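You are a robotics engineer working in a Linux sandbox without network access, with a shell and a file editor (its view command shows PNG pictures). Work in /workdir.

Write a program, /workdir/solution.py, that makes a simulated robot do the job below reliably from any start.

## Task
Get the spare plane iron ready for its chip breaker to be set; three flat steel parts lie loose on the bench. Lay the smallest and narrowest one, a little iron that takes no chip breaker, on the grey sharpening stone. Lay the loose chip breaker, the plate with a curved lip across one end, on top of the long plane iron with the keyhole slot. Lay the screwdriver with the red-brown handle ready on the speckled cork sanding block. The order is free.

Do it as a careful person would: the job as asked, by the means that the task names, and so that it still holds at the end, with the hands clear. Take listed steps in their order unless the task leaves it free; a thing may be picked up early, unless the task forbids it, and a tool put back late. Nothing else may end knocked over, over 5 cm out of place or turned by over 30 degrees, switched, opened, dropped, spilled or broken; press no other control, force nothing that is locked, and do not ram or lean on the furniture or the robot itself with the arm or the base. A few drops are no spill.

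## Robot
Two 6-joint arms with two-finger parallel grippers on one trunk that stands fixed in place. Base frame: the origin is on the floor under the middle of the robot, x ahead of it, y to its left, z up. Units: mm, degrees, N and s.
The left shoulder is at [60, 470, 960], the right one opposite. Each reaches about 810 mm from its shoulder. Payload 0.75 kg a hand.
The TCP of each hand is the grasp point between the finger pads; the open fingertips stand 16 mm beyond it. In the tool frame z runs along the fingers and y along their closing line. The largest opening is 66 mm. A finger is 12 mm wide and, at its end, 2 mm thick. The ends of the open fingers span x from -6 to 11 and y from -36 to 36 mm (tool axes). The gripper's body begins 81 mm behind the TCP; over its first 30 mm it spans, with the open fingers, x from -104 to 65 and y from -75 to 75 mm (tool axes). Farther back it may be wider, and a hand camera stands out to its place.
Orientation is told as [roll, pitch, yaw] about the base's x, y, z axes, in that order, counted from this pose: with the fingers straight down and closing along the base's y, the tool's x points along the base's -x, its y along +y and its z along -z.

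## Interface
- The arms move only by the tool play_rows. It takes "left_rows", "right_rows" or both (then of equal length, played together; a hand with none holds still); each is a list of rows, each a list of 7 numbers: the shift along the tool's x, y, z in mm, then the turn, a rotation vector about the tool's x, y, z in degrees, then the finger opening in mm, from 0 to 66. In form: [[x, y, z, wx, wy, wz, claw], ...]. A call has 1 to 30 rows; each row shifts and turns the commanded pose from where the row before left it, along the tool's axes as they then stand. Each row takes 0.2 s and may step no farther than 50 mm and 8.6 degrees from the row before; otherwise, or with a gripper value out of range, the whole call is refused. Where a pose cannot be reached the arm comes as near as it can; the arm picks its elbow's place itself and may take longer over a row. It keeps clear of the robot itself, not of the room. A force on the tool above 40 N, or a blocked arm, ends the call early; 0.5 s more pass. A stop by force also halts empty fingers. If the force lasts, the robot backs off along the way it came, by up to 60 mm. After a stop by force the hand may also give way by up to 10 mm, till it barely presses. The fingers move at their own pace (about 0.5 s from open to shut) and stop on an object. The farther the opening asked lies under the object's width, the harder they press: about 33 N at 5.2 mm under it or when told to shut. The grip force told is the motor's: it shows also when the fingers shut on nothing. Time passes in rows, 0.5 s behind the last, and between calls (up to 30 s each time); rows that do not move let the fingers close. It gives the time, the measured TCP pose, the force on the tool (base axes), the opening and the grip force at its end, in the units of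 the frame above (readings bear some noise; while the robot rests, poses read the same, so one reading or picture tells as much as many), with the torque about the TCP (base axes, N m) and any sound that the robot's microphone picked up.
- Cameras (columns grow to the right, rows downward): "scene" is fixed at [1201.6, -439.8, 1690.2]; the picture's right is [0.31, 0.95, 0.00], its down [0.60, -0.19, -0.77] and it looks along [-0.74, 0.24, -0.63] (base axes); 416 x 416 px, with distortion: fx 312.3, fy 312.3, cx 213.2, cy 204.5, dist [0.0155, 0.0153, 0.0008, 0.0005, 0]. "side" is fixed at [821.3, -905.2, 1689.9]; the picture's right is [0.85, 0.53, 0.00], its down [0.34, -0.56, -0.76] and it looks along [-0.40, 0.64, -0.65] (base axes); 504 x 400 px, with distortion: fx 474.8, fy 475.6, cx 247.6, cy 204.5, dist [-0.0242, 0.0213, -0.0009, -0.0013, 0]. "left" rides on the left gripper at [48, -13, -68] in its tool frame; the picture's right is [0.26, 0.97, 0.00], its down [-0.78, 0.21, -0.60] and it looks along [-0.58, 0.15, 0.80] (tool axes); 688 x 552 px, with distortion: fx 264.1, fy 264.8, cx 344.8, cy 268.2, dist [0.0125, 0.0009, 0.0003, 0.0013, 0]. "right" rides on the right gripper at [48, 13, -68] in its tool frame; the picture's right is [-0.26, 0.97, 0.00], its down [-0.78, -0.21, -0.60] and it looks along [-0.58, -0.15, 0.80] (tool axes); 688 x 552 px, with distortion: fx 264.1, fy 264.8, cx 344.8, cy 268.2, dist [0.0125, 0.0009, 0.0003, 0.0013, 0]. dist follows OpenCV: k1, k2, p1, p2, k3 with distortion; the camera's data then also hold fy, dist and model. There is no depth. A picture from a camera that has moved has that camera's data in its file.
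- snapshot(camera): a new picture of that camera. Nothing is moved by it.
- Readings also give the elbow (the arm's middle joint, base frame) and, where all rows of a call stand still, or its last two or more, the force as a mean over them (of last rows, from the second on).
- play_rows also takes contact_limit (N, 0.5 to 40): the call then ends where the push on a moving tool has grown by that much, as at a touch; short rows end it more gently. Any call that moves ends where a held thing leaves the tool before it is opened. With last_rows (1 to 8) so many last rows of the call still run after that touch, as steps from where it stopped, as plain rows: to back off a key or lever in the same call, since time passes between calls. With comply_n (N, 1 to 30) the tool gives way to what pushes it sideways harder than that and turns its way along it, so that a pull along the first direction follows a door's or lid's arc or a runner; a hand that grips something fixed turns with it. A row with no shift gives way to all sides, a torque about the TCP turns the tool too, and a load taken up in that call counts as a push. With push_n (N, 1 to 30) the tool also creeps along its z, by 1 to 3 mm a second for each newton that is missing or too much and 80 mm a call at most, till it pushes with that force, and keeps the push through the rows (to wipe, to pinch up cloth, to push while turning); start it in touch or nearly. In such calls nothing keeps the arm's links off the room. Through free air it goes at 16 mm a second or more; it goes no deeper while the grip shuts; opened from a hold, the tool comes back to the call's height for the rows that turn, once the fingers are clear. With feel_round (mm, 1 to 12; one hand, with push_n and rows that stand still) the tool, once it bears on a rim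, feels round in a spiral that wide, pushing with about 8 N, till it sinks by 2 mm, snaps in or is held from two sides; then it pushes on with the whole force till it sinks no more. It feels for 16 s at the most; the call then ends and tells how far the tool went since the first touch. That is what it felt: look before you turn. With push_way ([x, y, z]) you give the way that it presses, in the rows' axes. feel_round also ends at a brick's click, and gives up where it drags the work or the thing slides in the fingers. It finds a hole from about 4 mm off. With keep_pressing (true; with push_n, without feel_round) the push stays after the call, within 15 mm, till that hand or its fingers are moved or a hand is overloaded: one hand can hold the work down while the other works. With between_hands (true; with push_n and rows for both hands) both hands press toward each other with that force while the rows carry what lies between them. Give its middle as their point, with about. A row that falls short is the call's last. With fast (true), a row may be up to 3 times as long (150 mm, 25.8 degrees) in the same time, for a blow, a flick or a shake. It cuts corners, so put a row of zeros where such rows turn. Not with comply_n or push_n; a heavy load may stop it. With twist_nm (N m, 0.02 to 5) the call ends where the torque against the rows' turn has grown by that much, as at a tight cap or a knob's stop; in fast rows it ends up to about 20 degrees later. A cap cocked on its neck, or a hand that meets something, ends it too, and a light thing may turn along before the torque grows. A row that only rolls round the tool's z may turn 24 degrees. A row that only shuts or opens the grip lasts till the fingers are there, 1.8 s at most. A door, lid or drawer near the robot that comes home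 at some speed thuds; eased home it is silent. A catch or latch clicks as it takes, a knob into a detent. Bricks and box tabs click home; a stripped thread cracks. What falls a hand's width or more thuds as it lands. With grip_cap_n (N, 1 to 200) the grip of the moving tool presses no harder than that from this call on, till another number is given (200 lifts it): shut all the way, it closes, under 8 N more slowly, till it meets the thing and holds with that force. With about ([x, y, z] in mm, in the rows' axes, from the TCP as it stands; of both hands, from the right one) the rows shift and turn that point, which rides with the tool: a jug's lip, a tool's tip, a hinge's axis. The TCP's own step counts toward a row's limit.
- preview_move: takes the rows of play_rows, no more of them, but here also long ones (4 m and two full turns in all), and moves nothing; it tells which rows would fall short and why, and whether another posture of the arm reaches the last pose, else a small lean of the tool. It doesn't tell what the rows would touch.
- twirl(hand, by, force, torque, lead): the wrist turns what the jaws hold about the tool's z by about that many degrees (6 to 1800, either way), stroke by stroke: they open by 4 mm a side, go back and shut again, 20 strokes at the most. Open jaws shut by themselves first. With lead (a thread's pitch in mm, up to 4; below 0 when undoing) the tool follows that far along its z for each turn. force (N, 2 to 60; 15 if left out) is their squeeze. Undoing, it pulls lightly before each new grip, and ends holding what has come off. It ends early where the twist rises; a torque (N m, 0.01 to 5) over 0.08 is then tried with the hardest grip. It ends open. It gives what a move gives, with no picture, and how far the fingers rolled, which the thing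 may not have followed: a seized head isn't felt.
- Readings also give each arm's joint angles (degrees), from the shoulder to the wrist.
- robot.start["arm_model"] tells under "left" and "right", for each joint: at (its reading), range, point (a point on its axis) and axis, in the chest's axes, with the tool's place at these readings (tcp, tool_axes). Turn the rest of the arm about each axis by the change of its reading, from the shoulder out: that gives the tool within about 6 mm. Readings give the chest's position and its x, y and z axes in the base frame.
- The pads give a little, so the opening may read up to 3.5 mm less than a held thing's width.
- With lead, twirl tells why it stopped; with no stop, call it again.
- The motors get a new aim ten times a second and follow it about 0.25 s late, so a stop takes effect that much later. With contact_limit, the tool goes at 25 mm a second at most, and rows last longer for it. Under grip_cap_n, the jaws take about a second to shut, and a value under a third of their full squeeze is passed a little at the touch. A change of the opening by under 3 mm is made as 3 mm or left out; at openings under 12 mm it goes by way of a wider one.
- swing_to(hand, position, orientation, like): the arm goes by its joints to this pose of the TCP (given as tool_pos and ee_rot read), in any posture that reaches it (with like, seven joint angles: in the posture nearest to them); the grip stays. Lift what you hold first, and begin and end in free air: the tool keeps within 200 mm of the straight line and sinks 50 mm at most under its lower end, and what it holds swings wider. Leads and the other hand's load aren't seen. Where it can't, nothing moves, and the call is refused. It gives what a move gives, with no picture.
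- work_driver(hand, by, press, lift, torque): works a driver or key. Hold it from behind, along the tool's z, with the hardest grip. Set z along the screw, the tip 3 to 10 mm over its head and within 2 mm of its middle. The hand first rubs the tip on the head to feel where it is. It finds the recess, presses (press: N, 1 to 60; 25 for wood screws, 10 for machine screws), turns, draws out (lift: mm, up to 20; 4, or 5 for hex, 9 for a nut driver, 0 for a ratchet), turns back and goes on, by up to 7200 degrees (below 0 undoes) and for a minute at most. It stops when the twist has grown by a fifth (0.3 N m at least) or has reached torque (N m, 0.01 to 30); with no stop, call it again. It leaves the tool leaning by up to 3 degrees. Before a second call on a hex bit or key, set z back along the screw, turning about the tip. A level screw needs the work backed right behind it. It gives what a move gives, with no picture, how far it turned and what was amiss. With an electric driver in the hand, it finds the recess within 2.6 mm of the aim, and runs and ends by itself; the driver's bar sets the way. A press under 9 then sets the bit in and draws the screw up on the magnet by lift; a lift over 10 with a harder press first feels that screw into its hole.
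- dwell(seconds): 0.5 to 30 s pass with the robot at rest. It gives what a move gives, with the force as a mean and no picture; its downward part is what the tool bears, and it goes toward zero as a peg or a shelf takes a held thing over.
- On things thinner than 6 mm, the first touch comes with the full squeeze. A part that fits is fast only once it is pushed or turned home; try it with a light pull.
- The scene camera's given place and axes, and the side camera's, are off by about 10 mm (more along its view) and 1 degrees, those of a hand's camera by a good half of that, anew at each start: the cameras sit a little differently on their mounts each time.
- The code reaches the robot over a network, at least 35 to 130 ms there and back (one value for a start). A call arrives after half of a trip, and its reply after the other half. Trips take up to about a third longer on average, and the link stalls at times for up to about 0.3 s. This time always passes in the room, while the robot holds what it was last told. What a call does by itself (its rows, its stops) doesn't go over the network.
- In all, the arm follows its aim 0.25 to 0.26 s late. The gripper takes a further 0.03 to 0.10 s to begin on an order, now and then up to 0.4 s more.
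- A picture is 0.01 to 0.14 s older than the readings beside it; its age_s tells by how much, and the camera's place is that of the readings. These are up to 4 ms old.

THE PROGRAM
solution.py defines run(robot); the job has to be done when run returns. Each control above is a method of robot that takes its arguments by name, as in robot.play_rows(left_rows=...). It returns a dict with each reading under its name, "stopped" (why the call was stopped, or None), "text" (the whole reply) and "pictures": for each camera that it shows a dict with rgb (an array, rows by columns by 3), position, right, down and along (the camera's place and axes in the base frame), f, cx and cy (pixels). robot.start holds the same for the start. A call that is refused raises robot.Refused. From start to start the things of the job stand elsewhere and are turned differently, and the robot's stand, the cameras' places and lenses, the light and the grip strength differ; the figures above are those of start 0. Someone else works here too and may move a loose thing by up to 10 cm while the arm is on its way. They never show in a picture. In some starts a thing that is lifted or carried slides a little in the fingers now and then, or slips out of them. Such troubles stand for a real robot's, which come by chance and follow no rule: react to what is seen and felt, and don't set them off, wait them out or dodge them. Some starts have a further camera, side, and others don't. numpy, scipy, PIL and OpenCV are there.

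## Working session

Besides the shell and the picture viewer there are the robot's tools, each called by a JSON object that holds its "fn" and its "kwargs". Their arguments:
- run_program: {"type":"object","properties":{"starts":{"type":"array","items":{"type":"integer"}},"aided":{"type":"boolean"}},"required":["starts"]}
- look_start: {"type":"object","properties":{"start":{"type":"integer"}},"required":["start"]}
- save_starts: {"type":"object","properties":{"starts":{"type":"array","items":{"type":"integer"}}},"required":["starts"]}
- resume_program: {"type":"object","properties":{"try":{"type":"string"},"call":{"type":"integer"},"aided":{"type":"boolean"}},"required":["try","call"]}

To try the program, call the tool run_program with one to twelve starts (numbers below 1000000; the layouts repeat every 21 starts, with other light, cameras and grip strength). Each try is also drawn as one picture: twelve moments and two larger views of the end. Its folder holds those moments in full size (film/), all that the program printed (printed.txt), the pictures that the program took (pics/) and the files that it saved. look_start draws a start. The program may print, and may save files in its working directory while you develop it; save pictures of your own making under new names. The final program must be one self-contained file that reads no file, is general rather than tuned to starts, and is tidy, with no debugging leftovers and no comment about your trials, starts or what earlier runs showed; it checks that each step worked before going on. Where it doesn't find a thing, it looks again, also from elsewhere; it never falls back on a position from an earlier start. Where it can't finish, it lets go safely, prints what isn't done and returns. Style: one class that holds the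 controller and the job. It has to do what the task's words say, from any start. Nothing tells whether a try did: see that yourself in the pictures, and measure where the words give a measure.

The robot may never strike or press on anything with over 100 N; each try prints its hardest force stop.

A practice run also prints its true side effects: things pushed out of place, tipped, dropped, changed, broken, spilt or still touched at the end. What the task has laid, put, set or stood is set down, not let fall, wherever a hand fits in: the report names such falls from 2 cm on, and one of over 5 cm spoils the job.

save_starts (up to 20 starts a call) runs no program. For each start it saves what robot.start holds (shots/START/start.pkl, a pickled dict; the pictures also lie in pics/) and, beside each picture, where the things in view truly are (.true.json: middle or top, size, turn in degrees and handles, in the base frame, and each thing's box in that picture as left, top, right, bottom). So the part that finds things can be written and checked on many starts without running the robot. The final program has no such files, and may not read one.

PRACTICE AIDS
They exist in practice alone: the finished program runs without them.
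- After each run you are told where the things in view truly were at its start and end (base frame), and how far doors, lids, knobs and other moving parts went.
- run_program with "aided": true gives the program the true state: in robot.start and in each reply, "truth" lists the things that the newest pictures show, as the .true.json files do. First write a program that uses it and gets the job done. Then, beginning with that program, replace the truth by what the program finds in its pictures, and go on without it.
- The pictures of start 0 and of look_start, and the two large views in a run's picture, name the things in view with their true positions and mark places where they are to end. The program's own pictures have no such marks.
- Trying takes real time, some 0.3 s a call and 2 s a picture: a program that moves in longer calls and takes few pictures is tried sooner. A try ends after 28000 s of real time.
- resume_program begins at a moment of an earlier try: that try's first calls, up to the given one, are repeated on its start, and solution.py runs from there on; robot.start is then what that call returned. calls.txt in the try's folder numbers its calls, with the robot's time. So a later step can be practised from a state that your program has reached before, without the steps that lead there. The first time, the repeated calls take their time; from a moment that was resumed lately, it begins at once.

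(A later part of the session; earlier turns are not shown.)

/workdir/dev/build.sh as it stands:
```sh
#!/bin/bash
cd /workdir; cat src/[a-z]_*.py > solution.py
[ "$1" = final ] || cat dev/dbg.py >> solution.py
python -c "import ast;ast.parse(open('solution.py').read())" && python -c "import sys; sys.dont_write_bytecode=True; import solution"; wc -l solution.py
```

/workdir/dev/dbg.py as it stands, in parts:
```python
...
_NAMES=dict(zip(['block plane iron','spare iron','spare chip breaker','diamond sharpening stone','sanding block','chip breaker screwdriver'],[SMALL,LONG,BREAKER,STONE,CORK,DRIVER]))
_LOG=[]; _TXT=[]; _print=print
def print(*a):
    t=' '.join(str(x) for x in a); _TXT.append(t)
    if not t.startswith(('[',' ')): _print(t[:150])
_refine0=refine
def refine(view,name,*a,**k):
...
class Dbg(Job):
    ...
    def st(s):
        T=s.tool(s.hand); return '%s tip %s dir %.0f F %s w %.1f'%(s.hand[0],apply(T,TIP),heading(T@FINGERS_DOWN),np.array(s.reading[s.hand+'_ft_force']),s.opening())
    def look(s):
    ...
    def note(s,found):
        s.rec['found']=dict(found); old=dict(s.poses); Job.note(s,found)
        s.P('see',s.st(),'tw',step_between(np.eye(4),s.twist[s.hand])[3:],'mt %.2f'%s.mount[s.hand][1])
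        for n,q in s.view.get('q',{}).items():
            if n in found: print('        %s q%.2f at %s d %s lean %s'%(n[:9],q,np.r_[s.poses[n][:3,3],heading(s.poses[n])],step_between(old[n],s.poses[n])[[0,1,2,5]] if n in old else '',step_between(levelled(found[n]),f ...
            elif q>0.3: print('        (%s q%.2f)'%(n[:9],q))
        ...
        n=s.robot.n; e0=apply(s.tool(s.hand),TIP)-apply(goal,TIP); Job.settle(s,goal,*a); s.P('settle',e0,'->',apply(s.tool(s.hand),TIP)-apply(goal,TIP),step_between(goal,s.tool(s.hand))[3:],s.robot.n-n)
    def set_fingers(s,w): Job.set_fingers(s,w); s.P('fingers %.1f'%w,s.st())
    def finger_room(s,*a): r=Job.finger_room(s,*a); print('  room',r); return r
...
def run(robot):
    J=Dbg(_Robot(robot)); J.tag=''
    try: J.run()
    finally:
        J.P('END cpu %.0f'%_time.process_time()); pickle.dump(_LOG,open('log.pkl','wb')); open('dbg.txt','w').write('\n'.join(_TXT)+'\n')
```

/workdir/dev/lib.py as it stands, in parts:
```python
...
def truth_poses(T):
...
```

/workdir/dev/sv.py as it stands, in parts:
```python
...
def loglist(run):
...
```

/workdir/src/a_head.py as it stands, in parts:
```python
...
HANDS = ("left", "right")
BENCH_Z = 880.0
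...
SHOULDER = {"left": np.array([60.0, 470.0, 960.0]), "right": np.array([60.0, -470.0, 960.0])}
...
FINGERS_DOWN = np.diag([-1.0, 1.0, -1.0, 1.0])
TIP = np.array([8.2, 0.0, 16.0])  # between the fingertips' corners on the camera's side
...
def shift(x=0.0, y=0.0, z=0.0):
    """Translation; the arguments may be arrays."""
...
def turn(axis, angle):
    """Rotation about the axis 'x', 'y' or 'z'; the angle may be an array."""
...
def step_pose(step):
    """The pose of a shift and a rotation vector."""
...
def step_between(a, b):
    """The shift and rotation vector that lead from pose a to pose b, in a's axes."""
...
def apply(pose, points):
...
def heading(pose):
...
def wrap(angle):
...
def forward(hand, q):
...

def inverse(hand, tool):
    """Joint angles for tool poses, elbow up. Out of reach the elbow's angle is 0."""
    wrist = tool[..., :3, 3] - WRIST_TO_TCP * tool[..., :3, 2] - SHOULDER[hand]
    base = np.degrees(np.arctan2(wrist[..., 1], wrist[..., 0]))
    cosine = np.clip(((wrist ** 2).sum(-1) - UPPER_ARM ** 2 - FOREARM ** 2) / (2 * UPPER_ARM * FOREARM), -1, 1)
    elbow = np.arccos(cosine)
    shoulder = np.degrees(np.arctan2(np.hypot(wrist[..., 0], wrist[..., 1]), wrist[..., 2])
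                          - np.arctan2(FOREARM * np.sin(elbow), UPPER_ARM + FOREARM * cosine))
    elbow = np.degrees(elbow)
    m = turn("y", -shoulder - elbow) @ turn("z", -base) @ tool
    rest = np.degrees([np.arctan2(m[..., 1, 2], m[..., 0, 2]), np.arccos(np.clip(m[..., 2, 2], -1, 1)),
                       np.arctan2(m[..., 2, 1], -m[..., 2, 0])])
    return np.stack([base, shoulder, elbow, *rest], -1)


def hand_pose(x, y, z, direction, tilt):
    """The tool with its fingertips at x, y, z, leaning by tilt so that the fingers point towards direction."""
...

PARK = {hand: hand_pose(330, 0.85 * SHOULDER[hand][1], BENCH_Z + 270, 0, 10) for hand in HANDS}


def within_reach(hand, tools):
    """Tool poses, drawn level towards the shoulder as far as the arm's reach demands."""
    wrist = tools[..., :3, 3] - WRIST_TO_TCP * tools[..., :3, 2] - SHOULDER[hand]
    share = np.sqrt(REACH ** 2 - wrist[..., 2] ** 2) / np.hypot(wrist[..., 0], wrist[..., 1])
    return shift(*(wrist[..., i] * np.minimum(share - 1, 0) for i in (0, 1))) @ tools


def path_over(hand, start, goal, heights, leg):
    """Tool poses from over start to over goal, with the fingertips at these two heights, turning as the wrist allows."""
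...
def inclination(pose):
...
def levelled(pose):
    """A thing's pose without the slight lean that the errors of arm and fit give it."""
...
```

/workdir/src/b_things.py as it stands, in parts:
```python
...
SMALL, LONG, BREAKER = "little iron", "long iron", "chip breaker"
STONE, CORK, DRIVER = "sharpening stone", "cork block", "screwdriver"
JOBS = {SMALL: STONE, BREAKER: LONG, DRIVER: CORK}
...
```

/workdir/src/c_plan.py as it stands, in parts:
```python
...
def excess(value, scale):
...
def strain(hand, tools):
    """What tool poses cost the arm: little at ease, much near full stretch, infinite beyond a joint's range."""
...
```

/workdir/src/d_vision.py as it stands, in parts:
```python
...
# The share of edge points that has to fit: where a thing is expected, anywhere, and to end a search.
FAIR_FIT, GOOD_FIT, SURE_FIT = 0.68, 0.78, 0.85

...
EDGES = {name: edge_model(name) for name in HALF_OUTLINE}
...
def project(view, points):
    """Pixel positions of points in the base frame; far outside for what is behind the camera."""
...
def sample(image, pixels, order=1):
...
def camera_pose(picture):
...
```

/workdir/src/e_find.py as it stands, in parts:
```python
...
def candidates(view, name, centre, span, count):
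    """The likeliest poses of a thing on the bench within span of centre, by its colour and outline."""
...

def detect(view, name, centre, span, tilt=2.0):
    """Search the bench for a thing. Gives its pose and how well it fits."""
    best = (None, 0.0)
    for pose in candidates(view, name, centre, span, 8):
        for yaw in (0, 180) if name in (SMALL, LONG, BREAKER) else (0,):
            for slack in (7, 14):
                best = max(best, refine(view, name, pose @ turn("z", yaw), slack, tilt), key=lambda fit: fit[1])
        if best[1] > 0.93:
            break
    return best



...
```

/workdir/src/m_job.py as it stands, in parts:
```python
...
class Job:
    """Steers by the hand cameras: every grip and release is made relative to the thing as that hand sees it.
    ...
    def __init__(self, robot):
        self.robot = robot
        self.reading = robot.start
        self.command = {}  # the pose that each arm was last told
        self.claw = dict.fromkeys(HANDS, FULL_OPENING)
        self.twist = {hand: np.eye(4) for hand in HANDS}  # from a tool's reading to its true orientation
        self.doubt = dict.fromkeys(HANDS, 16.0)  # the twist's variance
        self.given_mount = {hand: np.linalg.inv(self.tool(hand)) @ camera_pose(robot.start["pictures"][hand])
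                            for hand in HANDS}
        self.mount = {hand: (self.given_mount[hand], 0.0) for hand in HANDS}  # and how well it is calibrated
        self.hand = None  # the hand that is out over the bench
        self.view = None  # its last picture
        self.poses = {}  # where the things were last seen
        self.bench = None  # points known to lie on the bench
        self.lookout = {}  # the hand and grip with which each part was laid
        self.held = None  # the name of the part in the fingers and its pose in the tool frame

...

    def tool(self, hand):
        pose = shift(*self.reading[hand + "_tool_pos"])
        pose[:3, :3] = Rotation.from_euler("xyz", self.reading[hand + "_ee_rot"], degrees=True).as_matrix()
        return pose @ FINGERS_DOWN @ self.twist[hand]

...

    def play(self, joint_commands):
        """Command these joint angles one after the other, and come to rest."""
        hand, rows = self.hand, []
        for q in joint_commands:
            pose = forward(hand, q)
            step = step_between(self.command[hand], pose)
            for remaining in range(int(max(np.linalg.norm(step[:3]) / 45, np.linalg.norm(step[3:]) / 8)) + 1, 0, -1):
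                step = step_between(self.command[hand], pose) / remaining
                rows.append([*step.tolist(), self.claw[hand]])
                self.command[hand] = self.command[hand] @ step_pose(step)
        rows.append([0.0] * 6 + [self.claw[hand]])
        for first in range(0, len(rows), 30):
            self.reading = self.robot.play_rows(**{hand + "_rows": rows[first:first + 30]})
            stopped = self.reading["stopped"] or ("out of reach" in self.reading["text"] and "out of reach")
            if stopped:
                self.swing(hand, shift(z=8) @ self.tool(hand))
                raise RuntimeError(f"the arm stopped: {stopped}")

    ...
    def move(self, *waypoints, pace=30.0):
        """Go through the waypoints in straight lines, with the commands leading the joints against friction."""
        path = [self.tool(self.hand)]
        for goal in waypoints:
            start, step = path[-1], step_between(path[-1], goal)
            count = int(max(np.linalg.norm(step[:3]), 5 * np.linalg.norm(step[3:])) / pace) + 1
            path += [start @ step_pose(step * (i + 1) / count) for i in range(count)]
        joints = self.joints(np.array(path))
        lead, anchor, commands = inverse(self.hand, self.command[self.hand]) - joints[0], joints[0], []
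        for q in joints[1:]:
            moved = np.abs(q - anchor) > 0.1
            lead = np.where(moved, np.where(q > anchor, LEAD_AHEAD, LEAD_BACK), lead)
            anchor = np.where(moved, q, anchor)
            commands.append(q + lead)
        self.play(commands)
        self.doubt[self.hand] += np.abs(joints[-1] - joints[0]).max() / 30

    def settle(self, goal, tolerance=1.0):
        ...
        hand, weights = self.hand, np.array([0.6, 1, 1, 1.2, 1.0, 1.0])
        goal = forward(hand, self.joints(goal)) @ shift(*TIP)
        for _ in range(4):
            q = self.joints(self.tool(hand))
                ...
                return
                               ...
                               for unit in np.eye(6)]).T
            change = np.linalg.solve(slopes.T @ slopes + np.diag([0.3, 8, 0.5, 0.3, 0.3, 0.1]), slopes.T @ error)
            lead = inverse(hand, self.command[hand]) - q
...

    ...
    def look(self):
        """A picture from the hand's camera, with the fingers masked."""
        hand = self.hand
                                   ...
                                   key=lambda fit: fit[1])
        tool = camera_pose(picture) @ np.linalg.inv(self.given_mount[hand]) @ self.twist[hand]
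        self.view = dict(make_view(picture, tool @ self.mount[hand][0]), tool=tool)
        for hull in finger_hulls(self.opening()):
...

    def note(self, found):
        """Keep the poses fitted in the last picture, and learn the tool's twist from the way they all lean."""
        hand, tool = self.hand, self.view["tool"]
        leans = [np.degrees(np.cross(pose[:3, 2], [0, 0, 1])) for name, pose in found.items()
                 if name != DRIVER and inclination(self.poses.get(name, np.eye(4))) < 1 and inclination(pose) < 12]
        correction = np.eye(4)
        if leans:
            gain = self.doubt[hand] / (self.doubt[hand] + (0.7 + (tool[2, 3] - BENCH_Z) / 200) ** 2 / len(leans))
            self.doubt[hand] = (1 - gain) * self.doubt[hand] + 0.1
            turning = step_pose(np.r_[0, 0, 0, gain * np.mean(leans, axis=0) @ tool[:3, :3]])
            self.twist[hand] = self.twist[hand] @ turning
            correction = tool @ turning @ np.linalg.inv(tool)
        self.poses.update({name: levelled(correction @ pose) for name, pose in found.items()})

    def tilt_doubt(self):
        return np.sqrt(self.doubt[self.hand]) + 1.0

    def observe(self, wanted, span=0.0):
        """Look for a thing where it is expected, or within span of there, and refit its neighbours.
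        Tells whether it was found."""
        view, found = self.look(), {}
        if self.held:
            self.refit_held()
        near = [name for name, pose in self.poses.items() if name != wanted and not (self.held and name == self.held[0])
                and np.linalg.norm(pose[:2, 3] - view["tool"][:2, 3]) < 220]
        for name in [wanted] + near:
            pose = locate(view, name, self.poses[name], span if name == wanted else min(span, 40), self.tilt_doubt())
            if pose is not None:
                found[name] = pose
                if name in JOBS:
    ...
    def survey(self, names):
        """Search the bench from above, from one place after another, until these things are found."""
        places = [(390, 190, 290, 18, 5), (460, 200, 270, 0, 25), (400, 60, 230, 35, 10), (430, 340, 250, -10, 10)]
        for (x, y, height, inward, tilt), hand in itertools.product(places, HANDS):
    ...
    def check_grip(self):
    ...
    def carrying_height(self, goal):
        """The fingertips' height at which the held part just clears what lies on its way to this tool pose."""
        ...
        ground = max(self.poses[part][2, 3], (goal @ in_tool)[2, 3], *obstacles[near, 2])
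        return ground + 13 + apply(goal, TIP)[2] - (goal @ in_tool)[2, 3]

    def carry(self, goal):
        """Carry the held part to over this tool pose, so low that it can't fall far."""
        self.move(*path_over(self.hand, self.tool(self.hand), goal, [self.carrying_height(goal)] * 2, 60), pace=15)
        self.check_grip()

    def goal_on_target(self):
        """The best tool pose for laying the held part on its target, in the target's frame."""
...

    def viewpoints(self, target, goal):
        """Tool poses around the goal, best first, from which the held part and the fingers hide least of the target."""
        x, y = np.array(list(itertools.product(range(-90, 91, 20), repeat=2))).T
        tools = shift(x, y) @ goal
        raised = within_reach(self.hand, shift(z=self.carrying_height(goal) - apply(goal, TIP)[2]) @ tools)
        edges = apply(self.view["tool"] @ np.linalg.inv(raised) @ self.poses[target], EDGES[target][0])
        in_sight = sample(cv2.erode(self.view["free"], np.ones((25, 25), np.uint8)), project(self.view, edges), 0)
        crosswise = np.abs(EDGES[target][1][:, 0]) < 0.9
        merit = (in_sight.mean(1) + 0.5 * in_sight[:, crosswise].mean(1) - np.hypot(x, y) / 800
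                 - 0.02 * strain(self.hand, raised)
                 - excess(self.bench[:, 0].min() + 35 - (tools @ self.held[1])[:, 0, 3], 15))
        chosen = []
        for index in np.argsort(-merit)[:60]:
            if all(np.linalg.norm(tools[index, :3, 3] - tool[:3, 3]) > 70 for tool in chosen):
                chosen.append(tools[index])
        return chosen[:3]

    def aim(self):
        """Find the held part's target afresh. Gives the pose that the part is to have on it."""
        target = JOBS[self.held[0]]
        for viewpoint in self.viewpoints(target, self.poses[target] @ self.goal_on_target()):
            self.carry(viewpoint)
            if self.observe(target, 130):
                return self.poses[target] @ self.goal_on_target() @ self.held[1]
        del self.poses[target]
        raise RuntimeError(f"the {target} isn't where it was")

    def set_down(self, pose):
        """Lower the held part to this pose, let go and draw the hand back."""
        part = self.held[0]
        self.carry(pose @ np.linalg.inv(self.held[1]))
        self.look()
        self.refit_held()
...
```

View /workdir/tmp/m1.png

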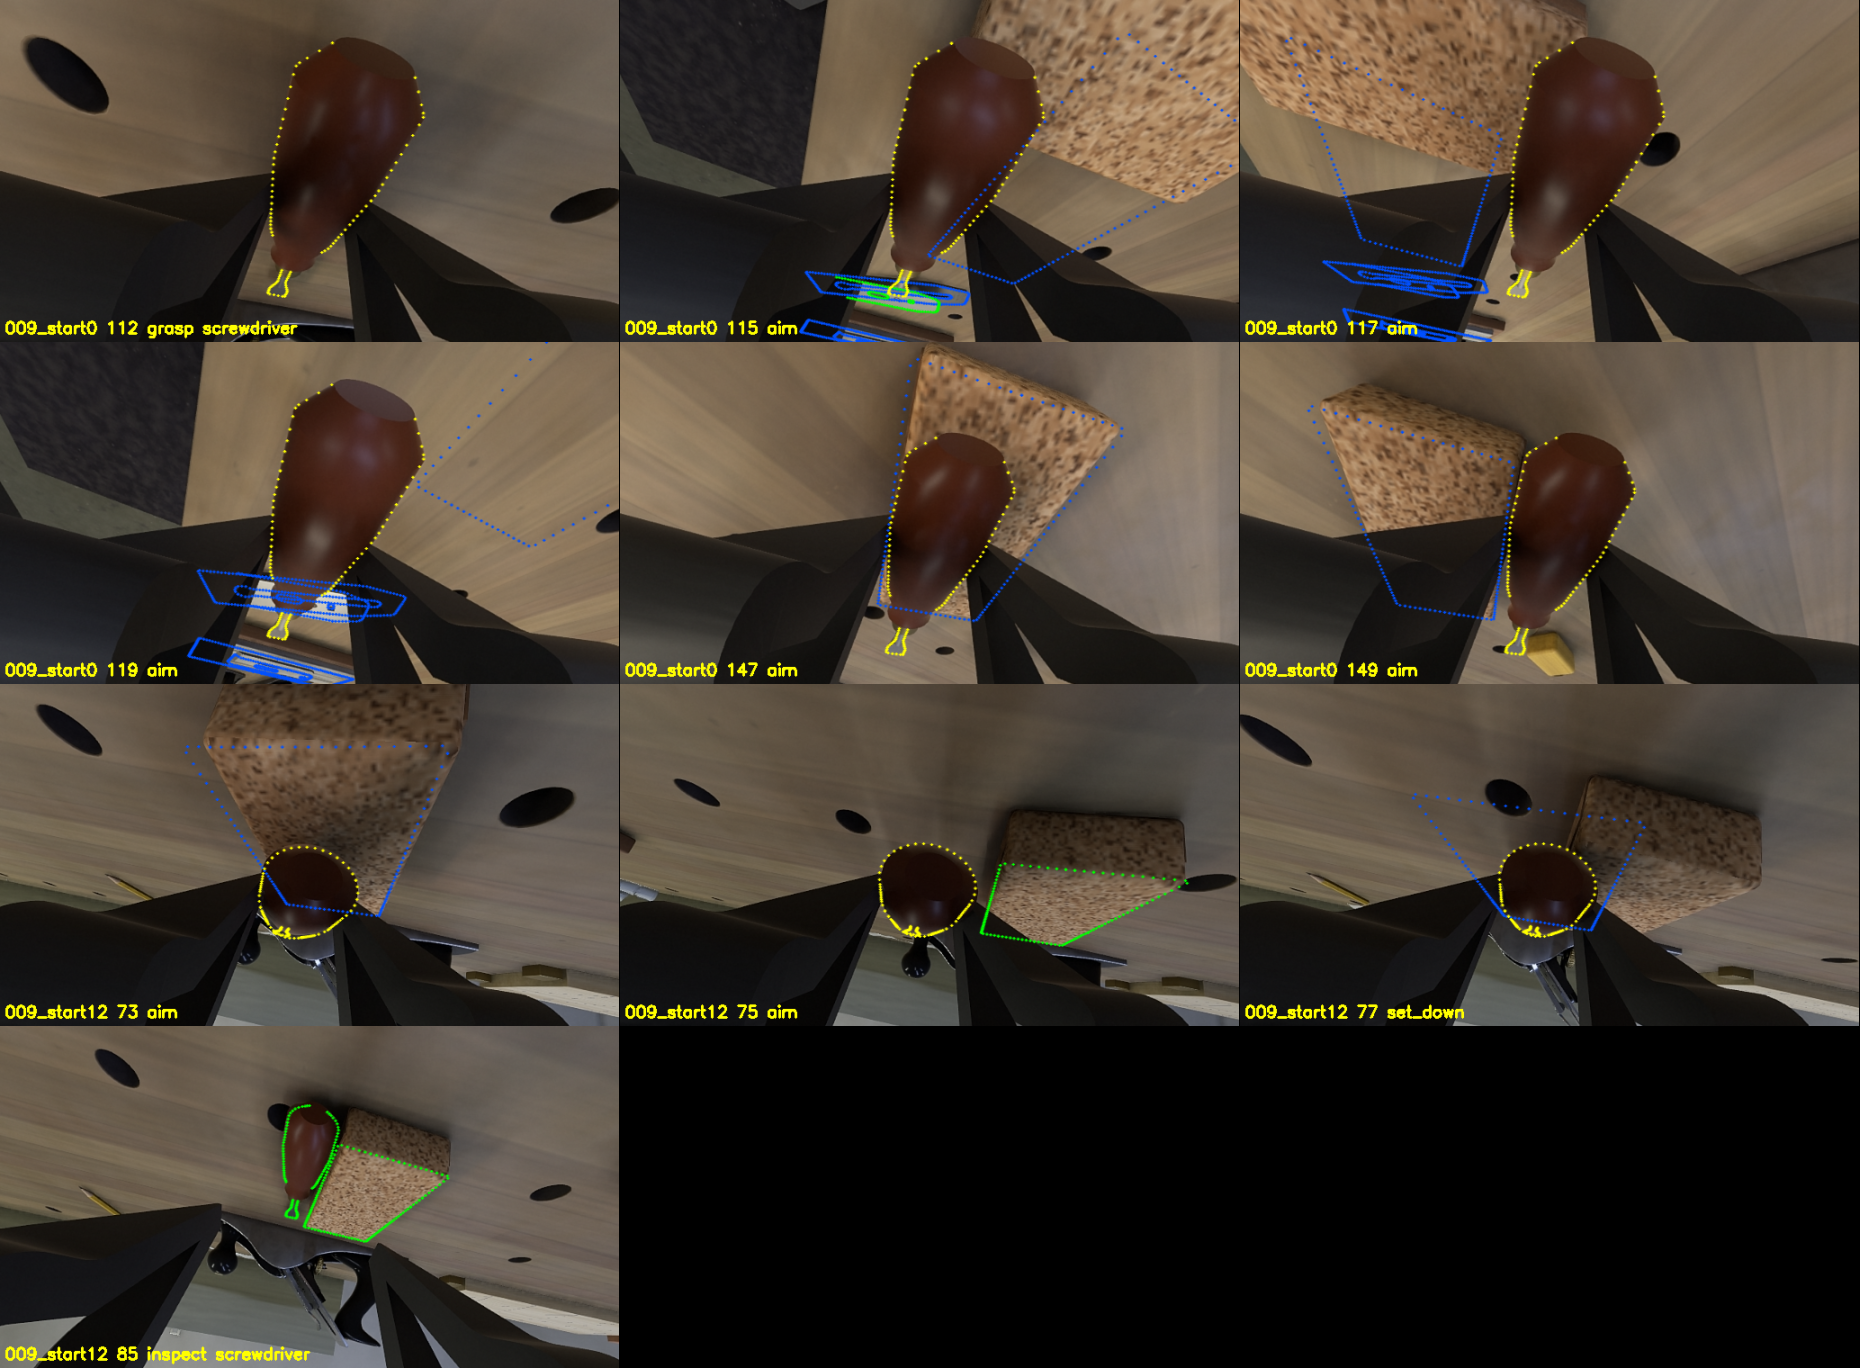

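```bash
cd /workdir/dev; grep -n "see l\|screwdriv q" ../runs/009_start8/dbg.txt | sed -n '1,200p' | grep -B1 "(screwdriv" | cut -c1-100 | tail -8; python sv.py 009_start8 127 132 137;  grep "plan screwdriver" -A14 ../runs/009_start8/dbg.txt | head -16 | cut -c1-150
```

```text
200:[142 216.3] see l tip [356.4 406.3 961.4] dir -91 F [ 1.9 -1.5  6.5] w 66.0 tw [ 0.2  4.5 -0.3] 
201:        (screwdriv q0.62)
--
212:[147 226.7] see l tip [357.8 403.4 960.1] dir -91 F [ 3.4 -0.6  5.7] w 66.0 tw [ 0.2  4.5 -0.3] 
213:        (screwdriv q0.61)
--
224:[152 236.9] see l tip [360.1 407.8 959.4] dir -91 F [ 0.8 -1.7  5.1] w 66.0 tw [ 0.4  4.2 -0.3] 
225:        (screwdriv q0.62)
  plan screwdriver 0.0 left [180.  10.   0.] None
[ 90 120.8] == inspect screwdriver
[ 92 125.0] see l tip [364.1 398.5 959. ] dir -91 F [ 0.6 -1.2  5.9] w 64.8 tw [ 4.1 -1.5 -0.8] mt 0.96
        screwdriv q0.97 at [350.3 360.6 877.5  86.5] d [ 2.6 11.4 -2.5 -2.4] lean [ 0.  -0.6]
  plan screwdriver -1.5 left [180.  10.   0.] None
[ 92 125.0] == grasp screwdriver
[ 93 127.2] settle [ 0.6 -1.2  2.8] -> [ 0.6 -1.2  2.8] [-0.4  0.2  0.1] 0
[ 94 127.2] see l tip [352.6 389.3 914.2] dir -94 F [ 1.7 -1.   7.5] w 64.8 tw [ 4.1 -1.5 -0.8] mt 0.96
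        screwdriv q0.97 at [350.8 358.9 878.3  86.1] d [-1.7 -0.6  0.8 -0.4] lean [ 0.  -0.7]
  room [10. 10.]
[ 96 129.6] settle [2.3 0.1 3.1] -> [ 0.8  0.  -0.2] [-0.1 -0.1  0.1] 1
[ 97 129.6] see l tip [353.6 388.8 896.1] dir -94 F [ 1.8 -0.8  7.1] w 50.8 tw [ 4.1 -1.5 -0.8] mt 0.96
        screwdriv q0.96 at [350.7 358.4 878.4  86. ] d [-0.4  0.1  0.1 -0.1] lean [-0.1 -0.8]
[ 99 131.3] see l tip [354.7 387.3 884.9] dir -94 F [2.2 0.7 6.7] w 50.8 tw [ 4.1 -1.5 -0.8] mt 0.96
        screwdriv q0.95 at [350.5 358.2 878.8  85.9] d [-0.3  0.2  0.4 -0.2] lean [ 0.1 -0.8]
[100 132.8] fingers 0.0 l tip [354.4 387.  884.3] dir -94 F [-2.5  2.4  3.2] w 28.5
```

View /workdir/tmp/m1.png

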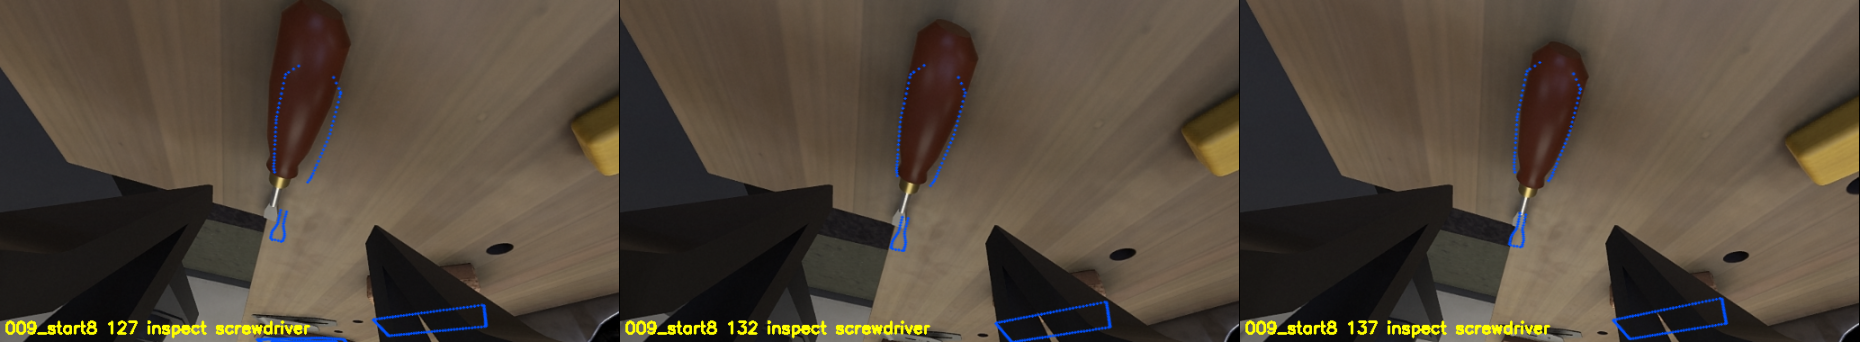

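```bash
cd /workdir/dev; cat > t9.py <<'E'
from sv import *
for run in ['008_start2','009_start0','009_start8','009_start9','009_start12']:
    L=loglist(run)
    txt=open('/workdir/runs/%s/dbg.txt'%run).read() if run[:3]!='008' else open('/workdir/runs/%s/printed.txt'%run).read()
    import re
    tw={int(m[0]):np.array(m[1].split(),float) for m in re.findall(r'\[ *(\d+) +[\d.]+\] see .* tw \[([^]]*)\]',txt)}
    for h in HANDS:
        cur=np.zeros(3); Q=[];E=[];T=[];D=[]
        for r in L:
            if r['hand']!=h: continue
            raw=r['view']['tool']@np.linalg.inv(step_pose(np.r_[0,0,0,cur])); tr=truth_poses(r['truth']); es=[];ds=[]
            for n,P in r['found'].items():
                if n in(DRIVER,) or n not in tr or r['view'].get('q',{}).get(n,0)<.88: continue
                if n==LONG and run[-2:] in('t0','t8'): continue
                G=tr[n].copy(); G[2,3]=880+(P[2,3]>895)*26
                if abs(wrap(heading(G)-heading(P)))>90: G=G@turn('z',180)
                true=G@np.linalg.inv(P)@r['view']['tool']; s=step_between(raw,true)
                if np.linalg.norm(s[:3])<25 and np.linalg.norm(s[3:])<12: es.append(s[3:]); ds.append(true[:3,3]-raw[:3,3])
            if es: Q.append(inverse(h,raw)); E.append(np.mean(es,0)); T.append(raw); D.append(np.mean(ds,0))
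            cur=tw.get(r['n'],cur)
        Q,E=np.array(Q),np.array(E)
        if len(Q)<5: continue
        def axes(q):
            F=[shift()]; 
            for a,x in zip('zyyzyz',q): F.append(F[-1]@turn(a,x))
            R=F[-1][:3,:3].T; return np.array([R@F[i][:3,'xyz'.index(a)] for i,a in enumerate('zyyzyz')]).T
        M={'tool':[np.eye(3) for q in Q],'wrist':[turn('z',-q[5])[:3,:3] for q in Q],'both':[np.c_[np.eye(3),turn('z',-q[5])[:3,:2]] for q in Q],'joints':[axes(q) for q in Q]}
        o=''
        for k,H in M.items():
            H=np.vstack(H); x=np.linalg.solve(H.T@H+0.1*np.eye(H.shape[1]),H.T@E.ravel()); res=(E.ravel()-H@x).reshape(-1,3); o+=' | %s %.2f'%(k,np.sqrt((res**2).sum(1).mean()))+(str(np.round(x,1)) if k in('both','joints') else '')
        print(run,h,len(Q),'q6 %.0f..%.0f'%(Q[:,5].min(),Q[:,5].max()),o,'dz',np.round([np.mean(D,0)[2],np.std(D,0)[2]],1))
E
python t9.py
```

```text
(no output)
```

```bash
cd /workdir/dev; python - <<'E'
from sv import *
L=loglist('009_start8'); r=L[3]; print(r['view'].keys(), r['found'].keys(), r['truth'] and len(r['truth']))
E
sed -i "s/ or r\['view'\].get('q',{}).get(n,0)<.88//" t9.py; python t9.py
```

```text
dict_keys(['rgb', 'f', 'cx', 'cy', 'fy', 'dist', 'camera', 'tool']) dict_keys(['little iron', 'long iron']) 13
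008_start2 left 13 q6 -22..70  | tool 1.00 | wrist 0.77 | both 0.65[ 0.5  1.   2.9 -1.9  0.5] | joints 0.47[-0.8  0.7  0.7  2.6 -0.2  1.7] dz [-2.5  1.4]
008_start2 right 14 q6 -50..39  | tool 0.72 | wrist 0.50 | both 0.43[ 0.   0.4  3.   1.  -0. ] | joints 0.40[-0.7  0.2  0.2 -1.  -0.1  2.7] dz [-0.2  1. ]
009_start0 left 12 q6 -49..63  | tool 1.69 | wrist 1.54 | both 1.50[-0.4  0.4  0.1  1.1  0.2] | joints 1.22[ 2.1  0.6  0.6 -1.3 -0.6  2.2] dz [3.7 1.3]
009_start0 right 13 q6 -51..48  | tool 1.42 | wrist 1.42 | both 1.35[-0.6 -0.4 -2.1  0.5 -0.5] | joints 1.40[ 0.9 -0.3 -0.3 -0.3 -0.3 -1.2] dz [-0.4  2.1]
009_start8 left 12 q6 -21..78  | tool 2.48 | wrist 1.48 | both 1.42[-0.1  0.6 -2.9  2.2  2.1] | joints 0.86[ 1.7  0.5  0.5 -2.6  1.6 -1.4] dz [4.1 1.2]
009_start8 right 11 q6 -14..48  | tool 1.15 | wrist 1.08 | both 1.00[ 0.4  0.8  2.8 -0.6 -1.1] | joints 0.81[-1.3  1.2  1.2  1.  -2.8  1.4] dz [2.  1.5]
009_start9 left 12 q6 -29..92  | tool 1.00 | wrist 0.83 | both 0.73[-0.4 -0.3  0.1  0.6 -0.5] | joints 0.74[ 0.6 -0.1 -0.1 -0.7 -0.5  0.8] dz [4. 2.]
009_start9 right 13 q6 -40..60  | tool 2.40 | wrist 1.63 | both 1.59[-0.6 -0.1 -7.5  2.5 -1.3] | joints 0.83[ 1.4 -0.2 -0.2 -3.5 -1.2 -4.6] dz [0. 3.]
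009_start12 left 17 q6 -56..-20  | tool 0.69 | wrist 0.66 | both 0.60[-0.9 -0.8 -2.3  1.4  0.7] | joints 0.54[ 1.  -0.2 -0.2 -0.9  0.7 -1. ] dz [0.3 0.8]
009_start12 right 13 q6 -62..67  | tool 0.63 | wrist 0.52 | both 0.47[-0.3 -0.   1.1 -0.5 -0.4] | joints 0.32[ 0.5 -0.1 -0.1  0.8 -0.3  1. ] dz [1.4 1.7]
```

```bash
cd /workdir/dev; python - <<'E'
s=open('t9.py').read()
a=s.index("        def axes(q):")
s=s[:a]+'''        D=np.array(D); Y=np.array([np.r_[t[:3,:3].T@d/2.5,e] for t,d,e in zip(T,D,E)])
        H=np.array([np.array([step_between(forward(h,q),forward(h,q+.01*u))/.01*[.4,.4,.4,1,1,1] for u in np.eye(6)]).T for q in Q])
        A=np.vstack(H); x=np.linalg.solve(A.T@A+.1*np.eye(6),A.T@Y.ravel()); res=Y-H@x
        print(run,h,x,'raw pos %.1f'%np.sqrt((D**2).sum(1).mean()),'res pos',2.5*np.sqrt((res[:,:3]**2).mean(0)),'rot',np.sqrt((res[:,3:]**2).mean(0)))
'''
open('t10.py','w').write(s)
E
python t10.py
```

```text
008_start2 left [-0.9   0.7  -1.4   2.94  1.59  0.76] raw pos 4.5 res pos [1.49 1.57 0.63] rot [0.4  0.39 0.31]
008_start2 right [ 0.23  0.1  -0.3  -1.21  0.39  3.71] raw pos 2.0 res pos [1.04 0.73 1.12] rot [0.26 0.3  0.24]
009_start0 left [ 0.28 -0.26 -0.06 -1.11  0.41  0.39] raw pos 7.5 res pos [2.14 6.03 1.63] rot [1.18 0.56 0.64]
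009_start0 right [ 0.06 -1.01  1.98  0.13 -1.67 -2.05] raw pos 5.5 res pos [4.41 1.51 1.55] rot [0.41 1.39 0.32]
009_start8 left [ 1.58  0.24 -1.06 -2.49  2.69 -1.59] raw pos 8.5 res pos [3.43 2.61 2.06] rot [0.69 0.85 0.29]
009_start8 right [-0.04 -0.24  0.1   0.61 -0.37  2.52] raw pos 5.8 res pos [3.56 3.54 1.13] rot [0.53 0.41 0.78]
009_start9 left [ 0.13 -0.7   0.69 -0.67 -0.85  0.37] raw pos 5.2 res pos [1.07 1.12 2.33] rot [0.58 0.32 0.41]
009_start9 right [ 1.6  -0.54  1.03 -3.44 -2.03 -4.53] raw pos 9.7 res pos [0.94 1.84 1.15] rot [0.55 0.54 0.45]
009_start12 left [ 0.26  0.06 -0.47 -0.67  1.01 -1.67] raw pos 3.7 res pos [0.81 1.42 1.  ] rot [0.33 0.31 0.35]
009_start12 right [-0.31 -0.43  0.59  1.14 -0.42  0.19] raw pos 3.2 res pos [1.1  1.18 1.05] rot [0.36 0.33 0.21]
```

```bash
cd /workdir; python - <<'E'
p='src/a_head.py'; s=open(p).read()
s=s.replace('''def inverse(hand, tool):''','''def slopes_of(measure, q):
    """How a measure changes with each of the six joint angles."""
    return np.array([measure(q + 0.01 * unit) - measure(q) for unit in np.eye(6)]).T / 0.01


def inverse(hand, tool):''')
s=s.replace('''def within_reach''','''def offset_doubt(hand):
    """The covariance of the joint readings' errors: degrees each, but only millimetres at the tool together."""
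    q = inverse(hand, hand_pose(500, 0.4 * SHOULDER[hand][1], BENCH_Z + 60, 0, 15))
    slopes = slopes_of(lambda q: forward(hand, q)[:3, 3], q) / 5.0
    return np.linalg.inv(np.diag(np.array([1.0, 0.7, 1.2, 2.2, 2.0, 2.5]) ** -2) + slopes.T @ slopes)


def within_reach''')
open(p,'w').write(s)

p='src/m_job.py'; s=open(p).read()
a=s.index("        self.twist = {hand"); b=s.index("        self.mount = {hand")
s=s[:a]+'''        self.offsets = {hand: np.zeros(6) for hand in HANDS}  # from the joints' readings to their true angles
        self.doubt = {hand: offset_doubt(hand) for hand in HANDS}  # the offsets' covariance
        self.given_mount = {hand: np.linalg.inv(self.read_tool(hand)) @ camera_pose(robot.start["pictures"][hand])
                            for hand in HANDS}
'''+s[b:]
a=s.index("    def tool(self, hand):"); b=s.index("    def play(self")
s=s[:a]+'''    def read_tool(self, hand):
        pose = shift(*self.reading[hand + "_tool_pos"])
        pose[:3, :3] = Rotation.from_euler("xyz", self.reading[hand + "_ee_rot"], degrees=True).as_matrix()
        return pose @ FINGERS_DOWN

    def joints(self):
        return inverse(self.hand, self.read_tool(self.hand))

    def tool(self):
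        """Where the tool truly is, as far as known."""
        return forward(self.hand, self.joints() + self.offsets[self.hand])

    def joints_for(self, tools):
        return inverse(self.hand, within_reach(self.hand, tools)) - self.offsets[self.hand]

    def opening(self):
        return self.reading[self.hand + "_gripper_width"]

    def swing(self, hand, pose):
        """Go to a pose as read, by the joints. This also makes the commanded pose known."""
        pose = within_reach(hand, pose)
        angles = Rotation.from_matrix((pose @ FINGERS_DOWN)[:3, :3]).as_euler("xyz", degrees=True)
        try:
            self.reading = self.robot.swing_to(hand=hand, position=pose[:3, 3].tolist(), orientation=angles.tolist())
        except self.robot.Refused:
            pose = self.read_tool(hand)
        self.command[hand] = pose

'''+s[b:]
s=s.replace("self.swing(hand, shift(z=8) @ self.tool(hand))","self.swing(hand, shift(z=8) @ self.read_tool(hand))")
s=s.replace("self.tool(self.hand)","self.tool()")
s=s.replace("joints = self.joints(np.array(path))","joints = self.joints_for(np.array(path))")
s=s.replace("        self.doubt[self.hand] += np.abs(joints[-1] - joints[0]).max() / 30\n","")
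a=s.index("        goal = forward(hand, self.joints(goal))"); b=s.index("            change = np.linalg.solve")
s=s[:a]+'''        goal = forward(hand, self.joints_for(goal)) @ shift(*TIP)

        def miss(q):
            return weights * step_between(goal, forward(hand, q) @ shift(*TIP))

        for _ in range(4):
            q = self.joints()
            error, slopes = -miss(q), slopes_of(miss, q)
            if np.linalg.norm(error[:3]) < tolerance and np.linalg.norm(error[3:]) < 2.5 * tolerance:
                return
'''+s[b:]
s=s.replace('''        tool = camera_pose(picture) @ np.linalg.inv(self.given_mount[hand]) @ self.twist[hand]
''','''        tool = self.tool()
''')
a=s.index("    def note(self"); b=s.index("    def observe(self")
s=s[:a]+'''    def note(self, found):
        """Keep the poses fitted in the last picture, and learn the joints' offsets from what lies flat on the bench."""
        hand = self.hand
        self.doubt[hand] += 0.02 * (offset_doubt(hand) - self.doubt[hand])
        in_tool = {name: np.linalg.inv(self.view["tool"]) @ pose for name, pose in found.items()}
        for name in found:
            if name == DRIVER or not lies_on_bench(self.poses.get(name, shift(z=BENCH_Z))):
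                continue

            def lean_and_height(q):
                pose = forward(hand, q) @ in_tool[name]
                return np.r_[np.degrees(pose[:2, 2]), pose[2, 3] - BENCH_Z]

            q, distance = self.joints() + self.offsets[hand], np.linalg.norm(in_tool[name][:3, 3])
            error, slopes = lean_and_height(q), slopes_of(lean_and_height, q)
            noise = (np.array([1.0, 1.0, 2.0]) + distance / np.array([200, 200, 50])) ** 2
            spread = slopes @ self.doubt[hand] @ slopes.T
            noise *= 1 + (error @ np.linalg.solve(spread + np.diag(noise), error) / 4) ** 2
            gain = self.doubt[hand] @ slopes.T @ np.linalg.inv(spread + np.diag(noise))
            self.offsets[hand] -= gain @ error
            self.doubt[hand] -= gain @ slopes @ self.doubt[hand]
        self.poses.update({name: levelled(self.tool() @ pose) for name, pose in in_tool.items()})

    def tilt_doubt(self):
        """How far things may seem to lean in the next picture."""
        slopes = slopes_of(lambda q: np.degrees(forward(self.hand, q)[:3, 2]), self.joints())
        return np.sqrt(np.trace(slopes @ self.doubt[self.hand] @ slopes.T)) + 1.0

'''+s[b:]
s=s.replace("return ground + 13 +","return ground + 26 +")
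s=s.replace('''    def carry(self, goal):
        """Carry the held part to over this tool pose, so low that it can't fall far."""
        self.move(*path_over(self.hand, self.tool(), goal, [self.carrying_height(goal)] * 2, 60), pace=15)
        self.check_grip()
''','''    def carry(self, goal, above=0.0):
        """Carry the held part to over this tool pose, so low that it can't fall far, and end this much higher."""
        height, start = self.carrying_height(goal), self.tool()
        heights = [max(height, apply(start, TIP)[2]), height + above]
        self.move(*path_over(self.hand, start, goal, heights, 60), pace=15)
        self.check_grip()
''')
a=s.index("    def viewpoints"); b=s.index("    def set_down")
s=s[:a]+'''    def viewpoints(self, target, goal):
        """Places around the goal, best first, from where the held part and the fingers hide least of the target:
        each a tool pose and a height above the way there."""
        x, y, above = np.array(list(itertools.product(range(-90, 91, 30), range(-90, 91, 30), (20, 45)))).T
        tools = shift(x, y) @ goal
        raised = within_reach(self.hand, shift(z=self.carrying_height(goal) + above - apply(goal, TIP)[2]) @ tools)
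        edges = apply(self.view["tool"] @ np.linalg.inv(raised) @ self.poses[target], EDGES[target][0])
        in_sight = sample(cv2.erode(self.view["free"], np.ones((25, 25), np.uint8)), project(self.view, edges), 0)
        crosswise = np.abs(EDGES[target][1][:, 0]) < 0.9
        merit = (in_sight.mean(1) + 0.5 * in_sight[:, crosswise].mean(1) - np.hypot(x, y) / 800
                 - 0.06 * strain(self.hand, raised)
                 - excess(self.bench[:, 0].min() + 35 - (raised @ self.held[1])[:, 0, 3], 15))
        chosen = []
        for index in np.argsort(-merit)[:50]:
            if all(np.hypot(x[index] - x[i], y[index] - y[i]) > 70 for i in chosen):
                chosen.append(index)
        return [(tools[index], above[index]) for index in chosen[:3]]

    def aim(self):
        """Find the held part's target afresh. Gives the pose that the part is to have on it."""
        target = JOBS[self.held[0]]
        for viewpoint in self.viewpoints(target, self.poses[target] @ self.goal_on_target()):
            self.carry(*viewpoint)
            if self.observe(target, 130):
                return self.poses[target] @ self.goal_on_target() @ self.held[1]
        del self.poses[target]
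        raise RuntimeError(f"the {target} isn't where it was")

'''+s[b:]
s=s.replace('''        self.carry(pose @ np.linalg.inv(self.held[1]))
        self.look()''','''        self.carry(pose @ np.linalg.inv(self.held[1]))
        self.look()''')
s=s.replace("        part = self.held[0]\n        self.carry(pose","        self.carry(pose")
s=s.replace("places = [(390, 190, 290, 18, 5), (460, 200, 270, 0, 25)","places = [(380, 200, 265, 18, 5), (450, 220, 250, 0, 25)")
open(p,'w').write(s)

p='src/a_head.py'; s=open(p).read()
s+='''

def lies_on_bench(pose):
    return inclination(pose) < 1 and pose[2, 3] < BENCH_Z + 14
'''
s=s.replace("hand_pose(330, 0.85 * SHOULDER[hand][1], BENCH_Z + 270, 0, 10)","hand_pose(330, 0.85 * SHOULDER[hand][1], BENCH_Z + 250, 0, 10)")
open(p,'w').write(s)

p='src/e_find.py'; s=open(p).read()
a=s.index("def detect(")
s=s[:a]+'''def best_fit(view, name, guesses, tilt, check_colour=True):
    """Refine one guess after another, each a pose and its slack, until one surely fits."""
    best = (None, 0.0)
    for pose, slack in guesses:
        best = max(best, refine(view, name, pose, slack, tilt, check_colour), key=lambda fit: fit[1])
        if best[1] > SURE_FIT:
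            break
    return best


def detect(view, name, centre, span, tilt):
    """Search the bench for a thing. Gives its pose and how well it fits."""
    variants = ([shift(x) for x in (0, -12, 12)] if name == DRIVER else
                turn("z", [0, 180]) if name in (SMALL, LONG, BREAKER) else [np.eye(4)])
    guesses = [(pose @ variant, slack) for pose in candidates(view, name, centre, span, 8)
               for slack in (7, 14) for variant in variants]
    return best_fit(view, name, guesses, tilt)


def locate(view, name, expected, span, tilt):
    """Find a thing at or near its expected pose, else within span of it. Gives its pose or None."""
    guesses = [(expected, 5), (expected, 10), (expected, 18)] + [(expected @ shift(x), 8) for x in (-12, 12, -24, 24)]
    best = best_fit(view, name, guesses, tilt, lies_on_bench(expected))
    if best[1] < GOOD_FIT and span:
        found = detect(view, name, expected[:2, 3], (span, span), tilt)
        if found[1] > GOOD_FIT:
            best = found
    return best[0] if best[1] > FAIR_FIT else None
'''
open(p,'w').write(s)
p='src/d_vision.py'; s=open(p).read()
s=s.replace("0.68, 0.78, 0.85","0.68, 0.78, 0.9"); open(p,'w').write(s)

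p='dev/dbg.py'; s=open(p).read()
s=s.replace("s.tool(s.hand)","s.tool()").replace("'tw',step_between(np.eye(4),s.twist[s.hand])[3:]","'tw',s.offsets[s.hand]")
s=s.replace("    def set_fingers(s,w)","""    def play(s,cmds):
        m=dict(n=s.robot.n,hand=s.hand,q0=s.joints(),c0=inverse(s.hand,s.command[s.hand]),cmds=np.array(cmds),held=s.held and s.held[0],tag=s.tag,fn=sys._getframe(1).f_code.co_name,fn2=sys._getframe(2).f_code.co_name,goal=getattr(s,'goal',None),stop=True); _MOV.append(m)
        try: Job.play(s,cmds); m['stop']=False
        finally: m.update(q=s.joints(),F=np.array(s.reading[s.hand+'_ft_force']))
    def joints_for(s,t): s.goal=Job.joints_for(s,t); return s.goal
    def set_fingers(s,w)""")
s=s.replace("_LOG=[];","import sys; _MOV=[]; _LOG=[];").replace("pickle.dump(_LOG,","pickle.dump(dict(views=_LOG,moves=_MOV),")
s=s.replace("s.rec['found']=dict(found);","s.rec['found']=dict(found); s.rec['q']=dict(s.view.get('q',{}));")
s=s.replace("if not t.startswith(('[',' ')): _print(t[:150])","if not t.startswith(('[',' ')): _print(t[:90])")
open(p,'w').write(s)
E
dev/build.sh
```

```text
1158 solution.py
```

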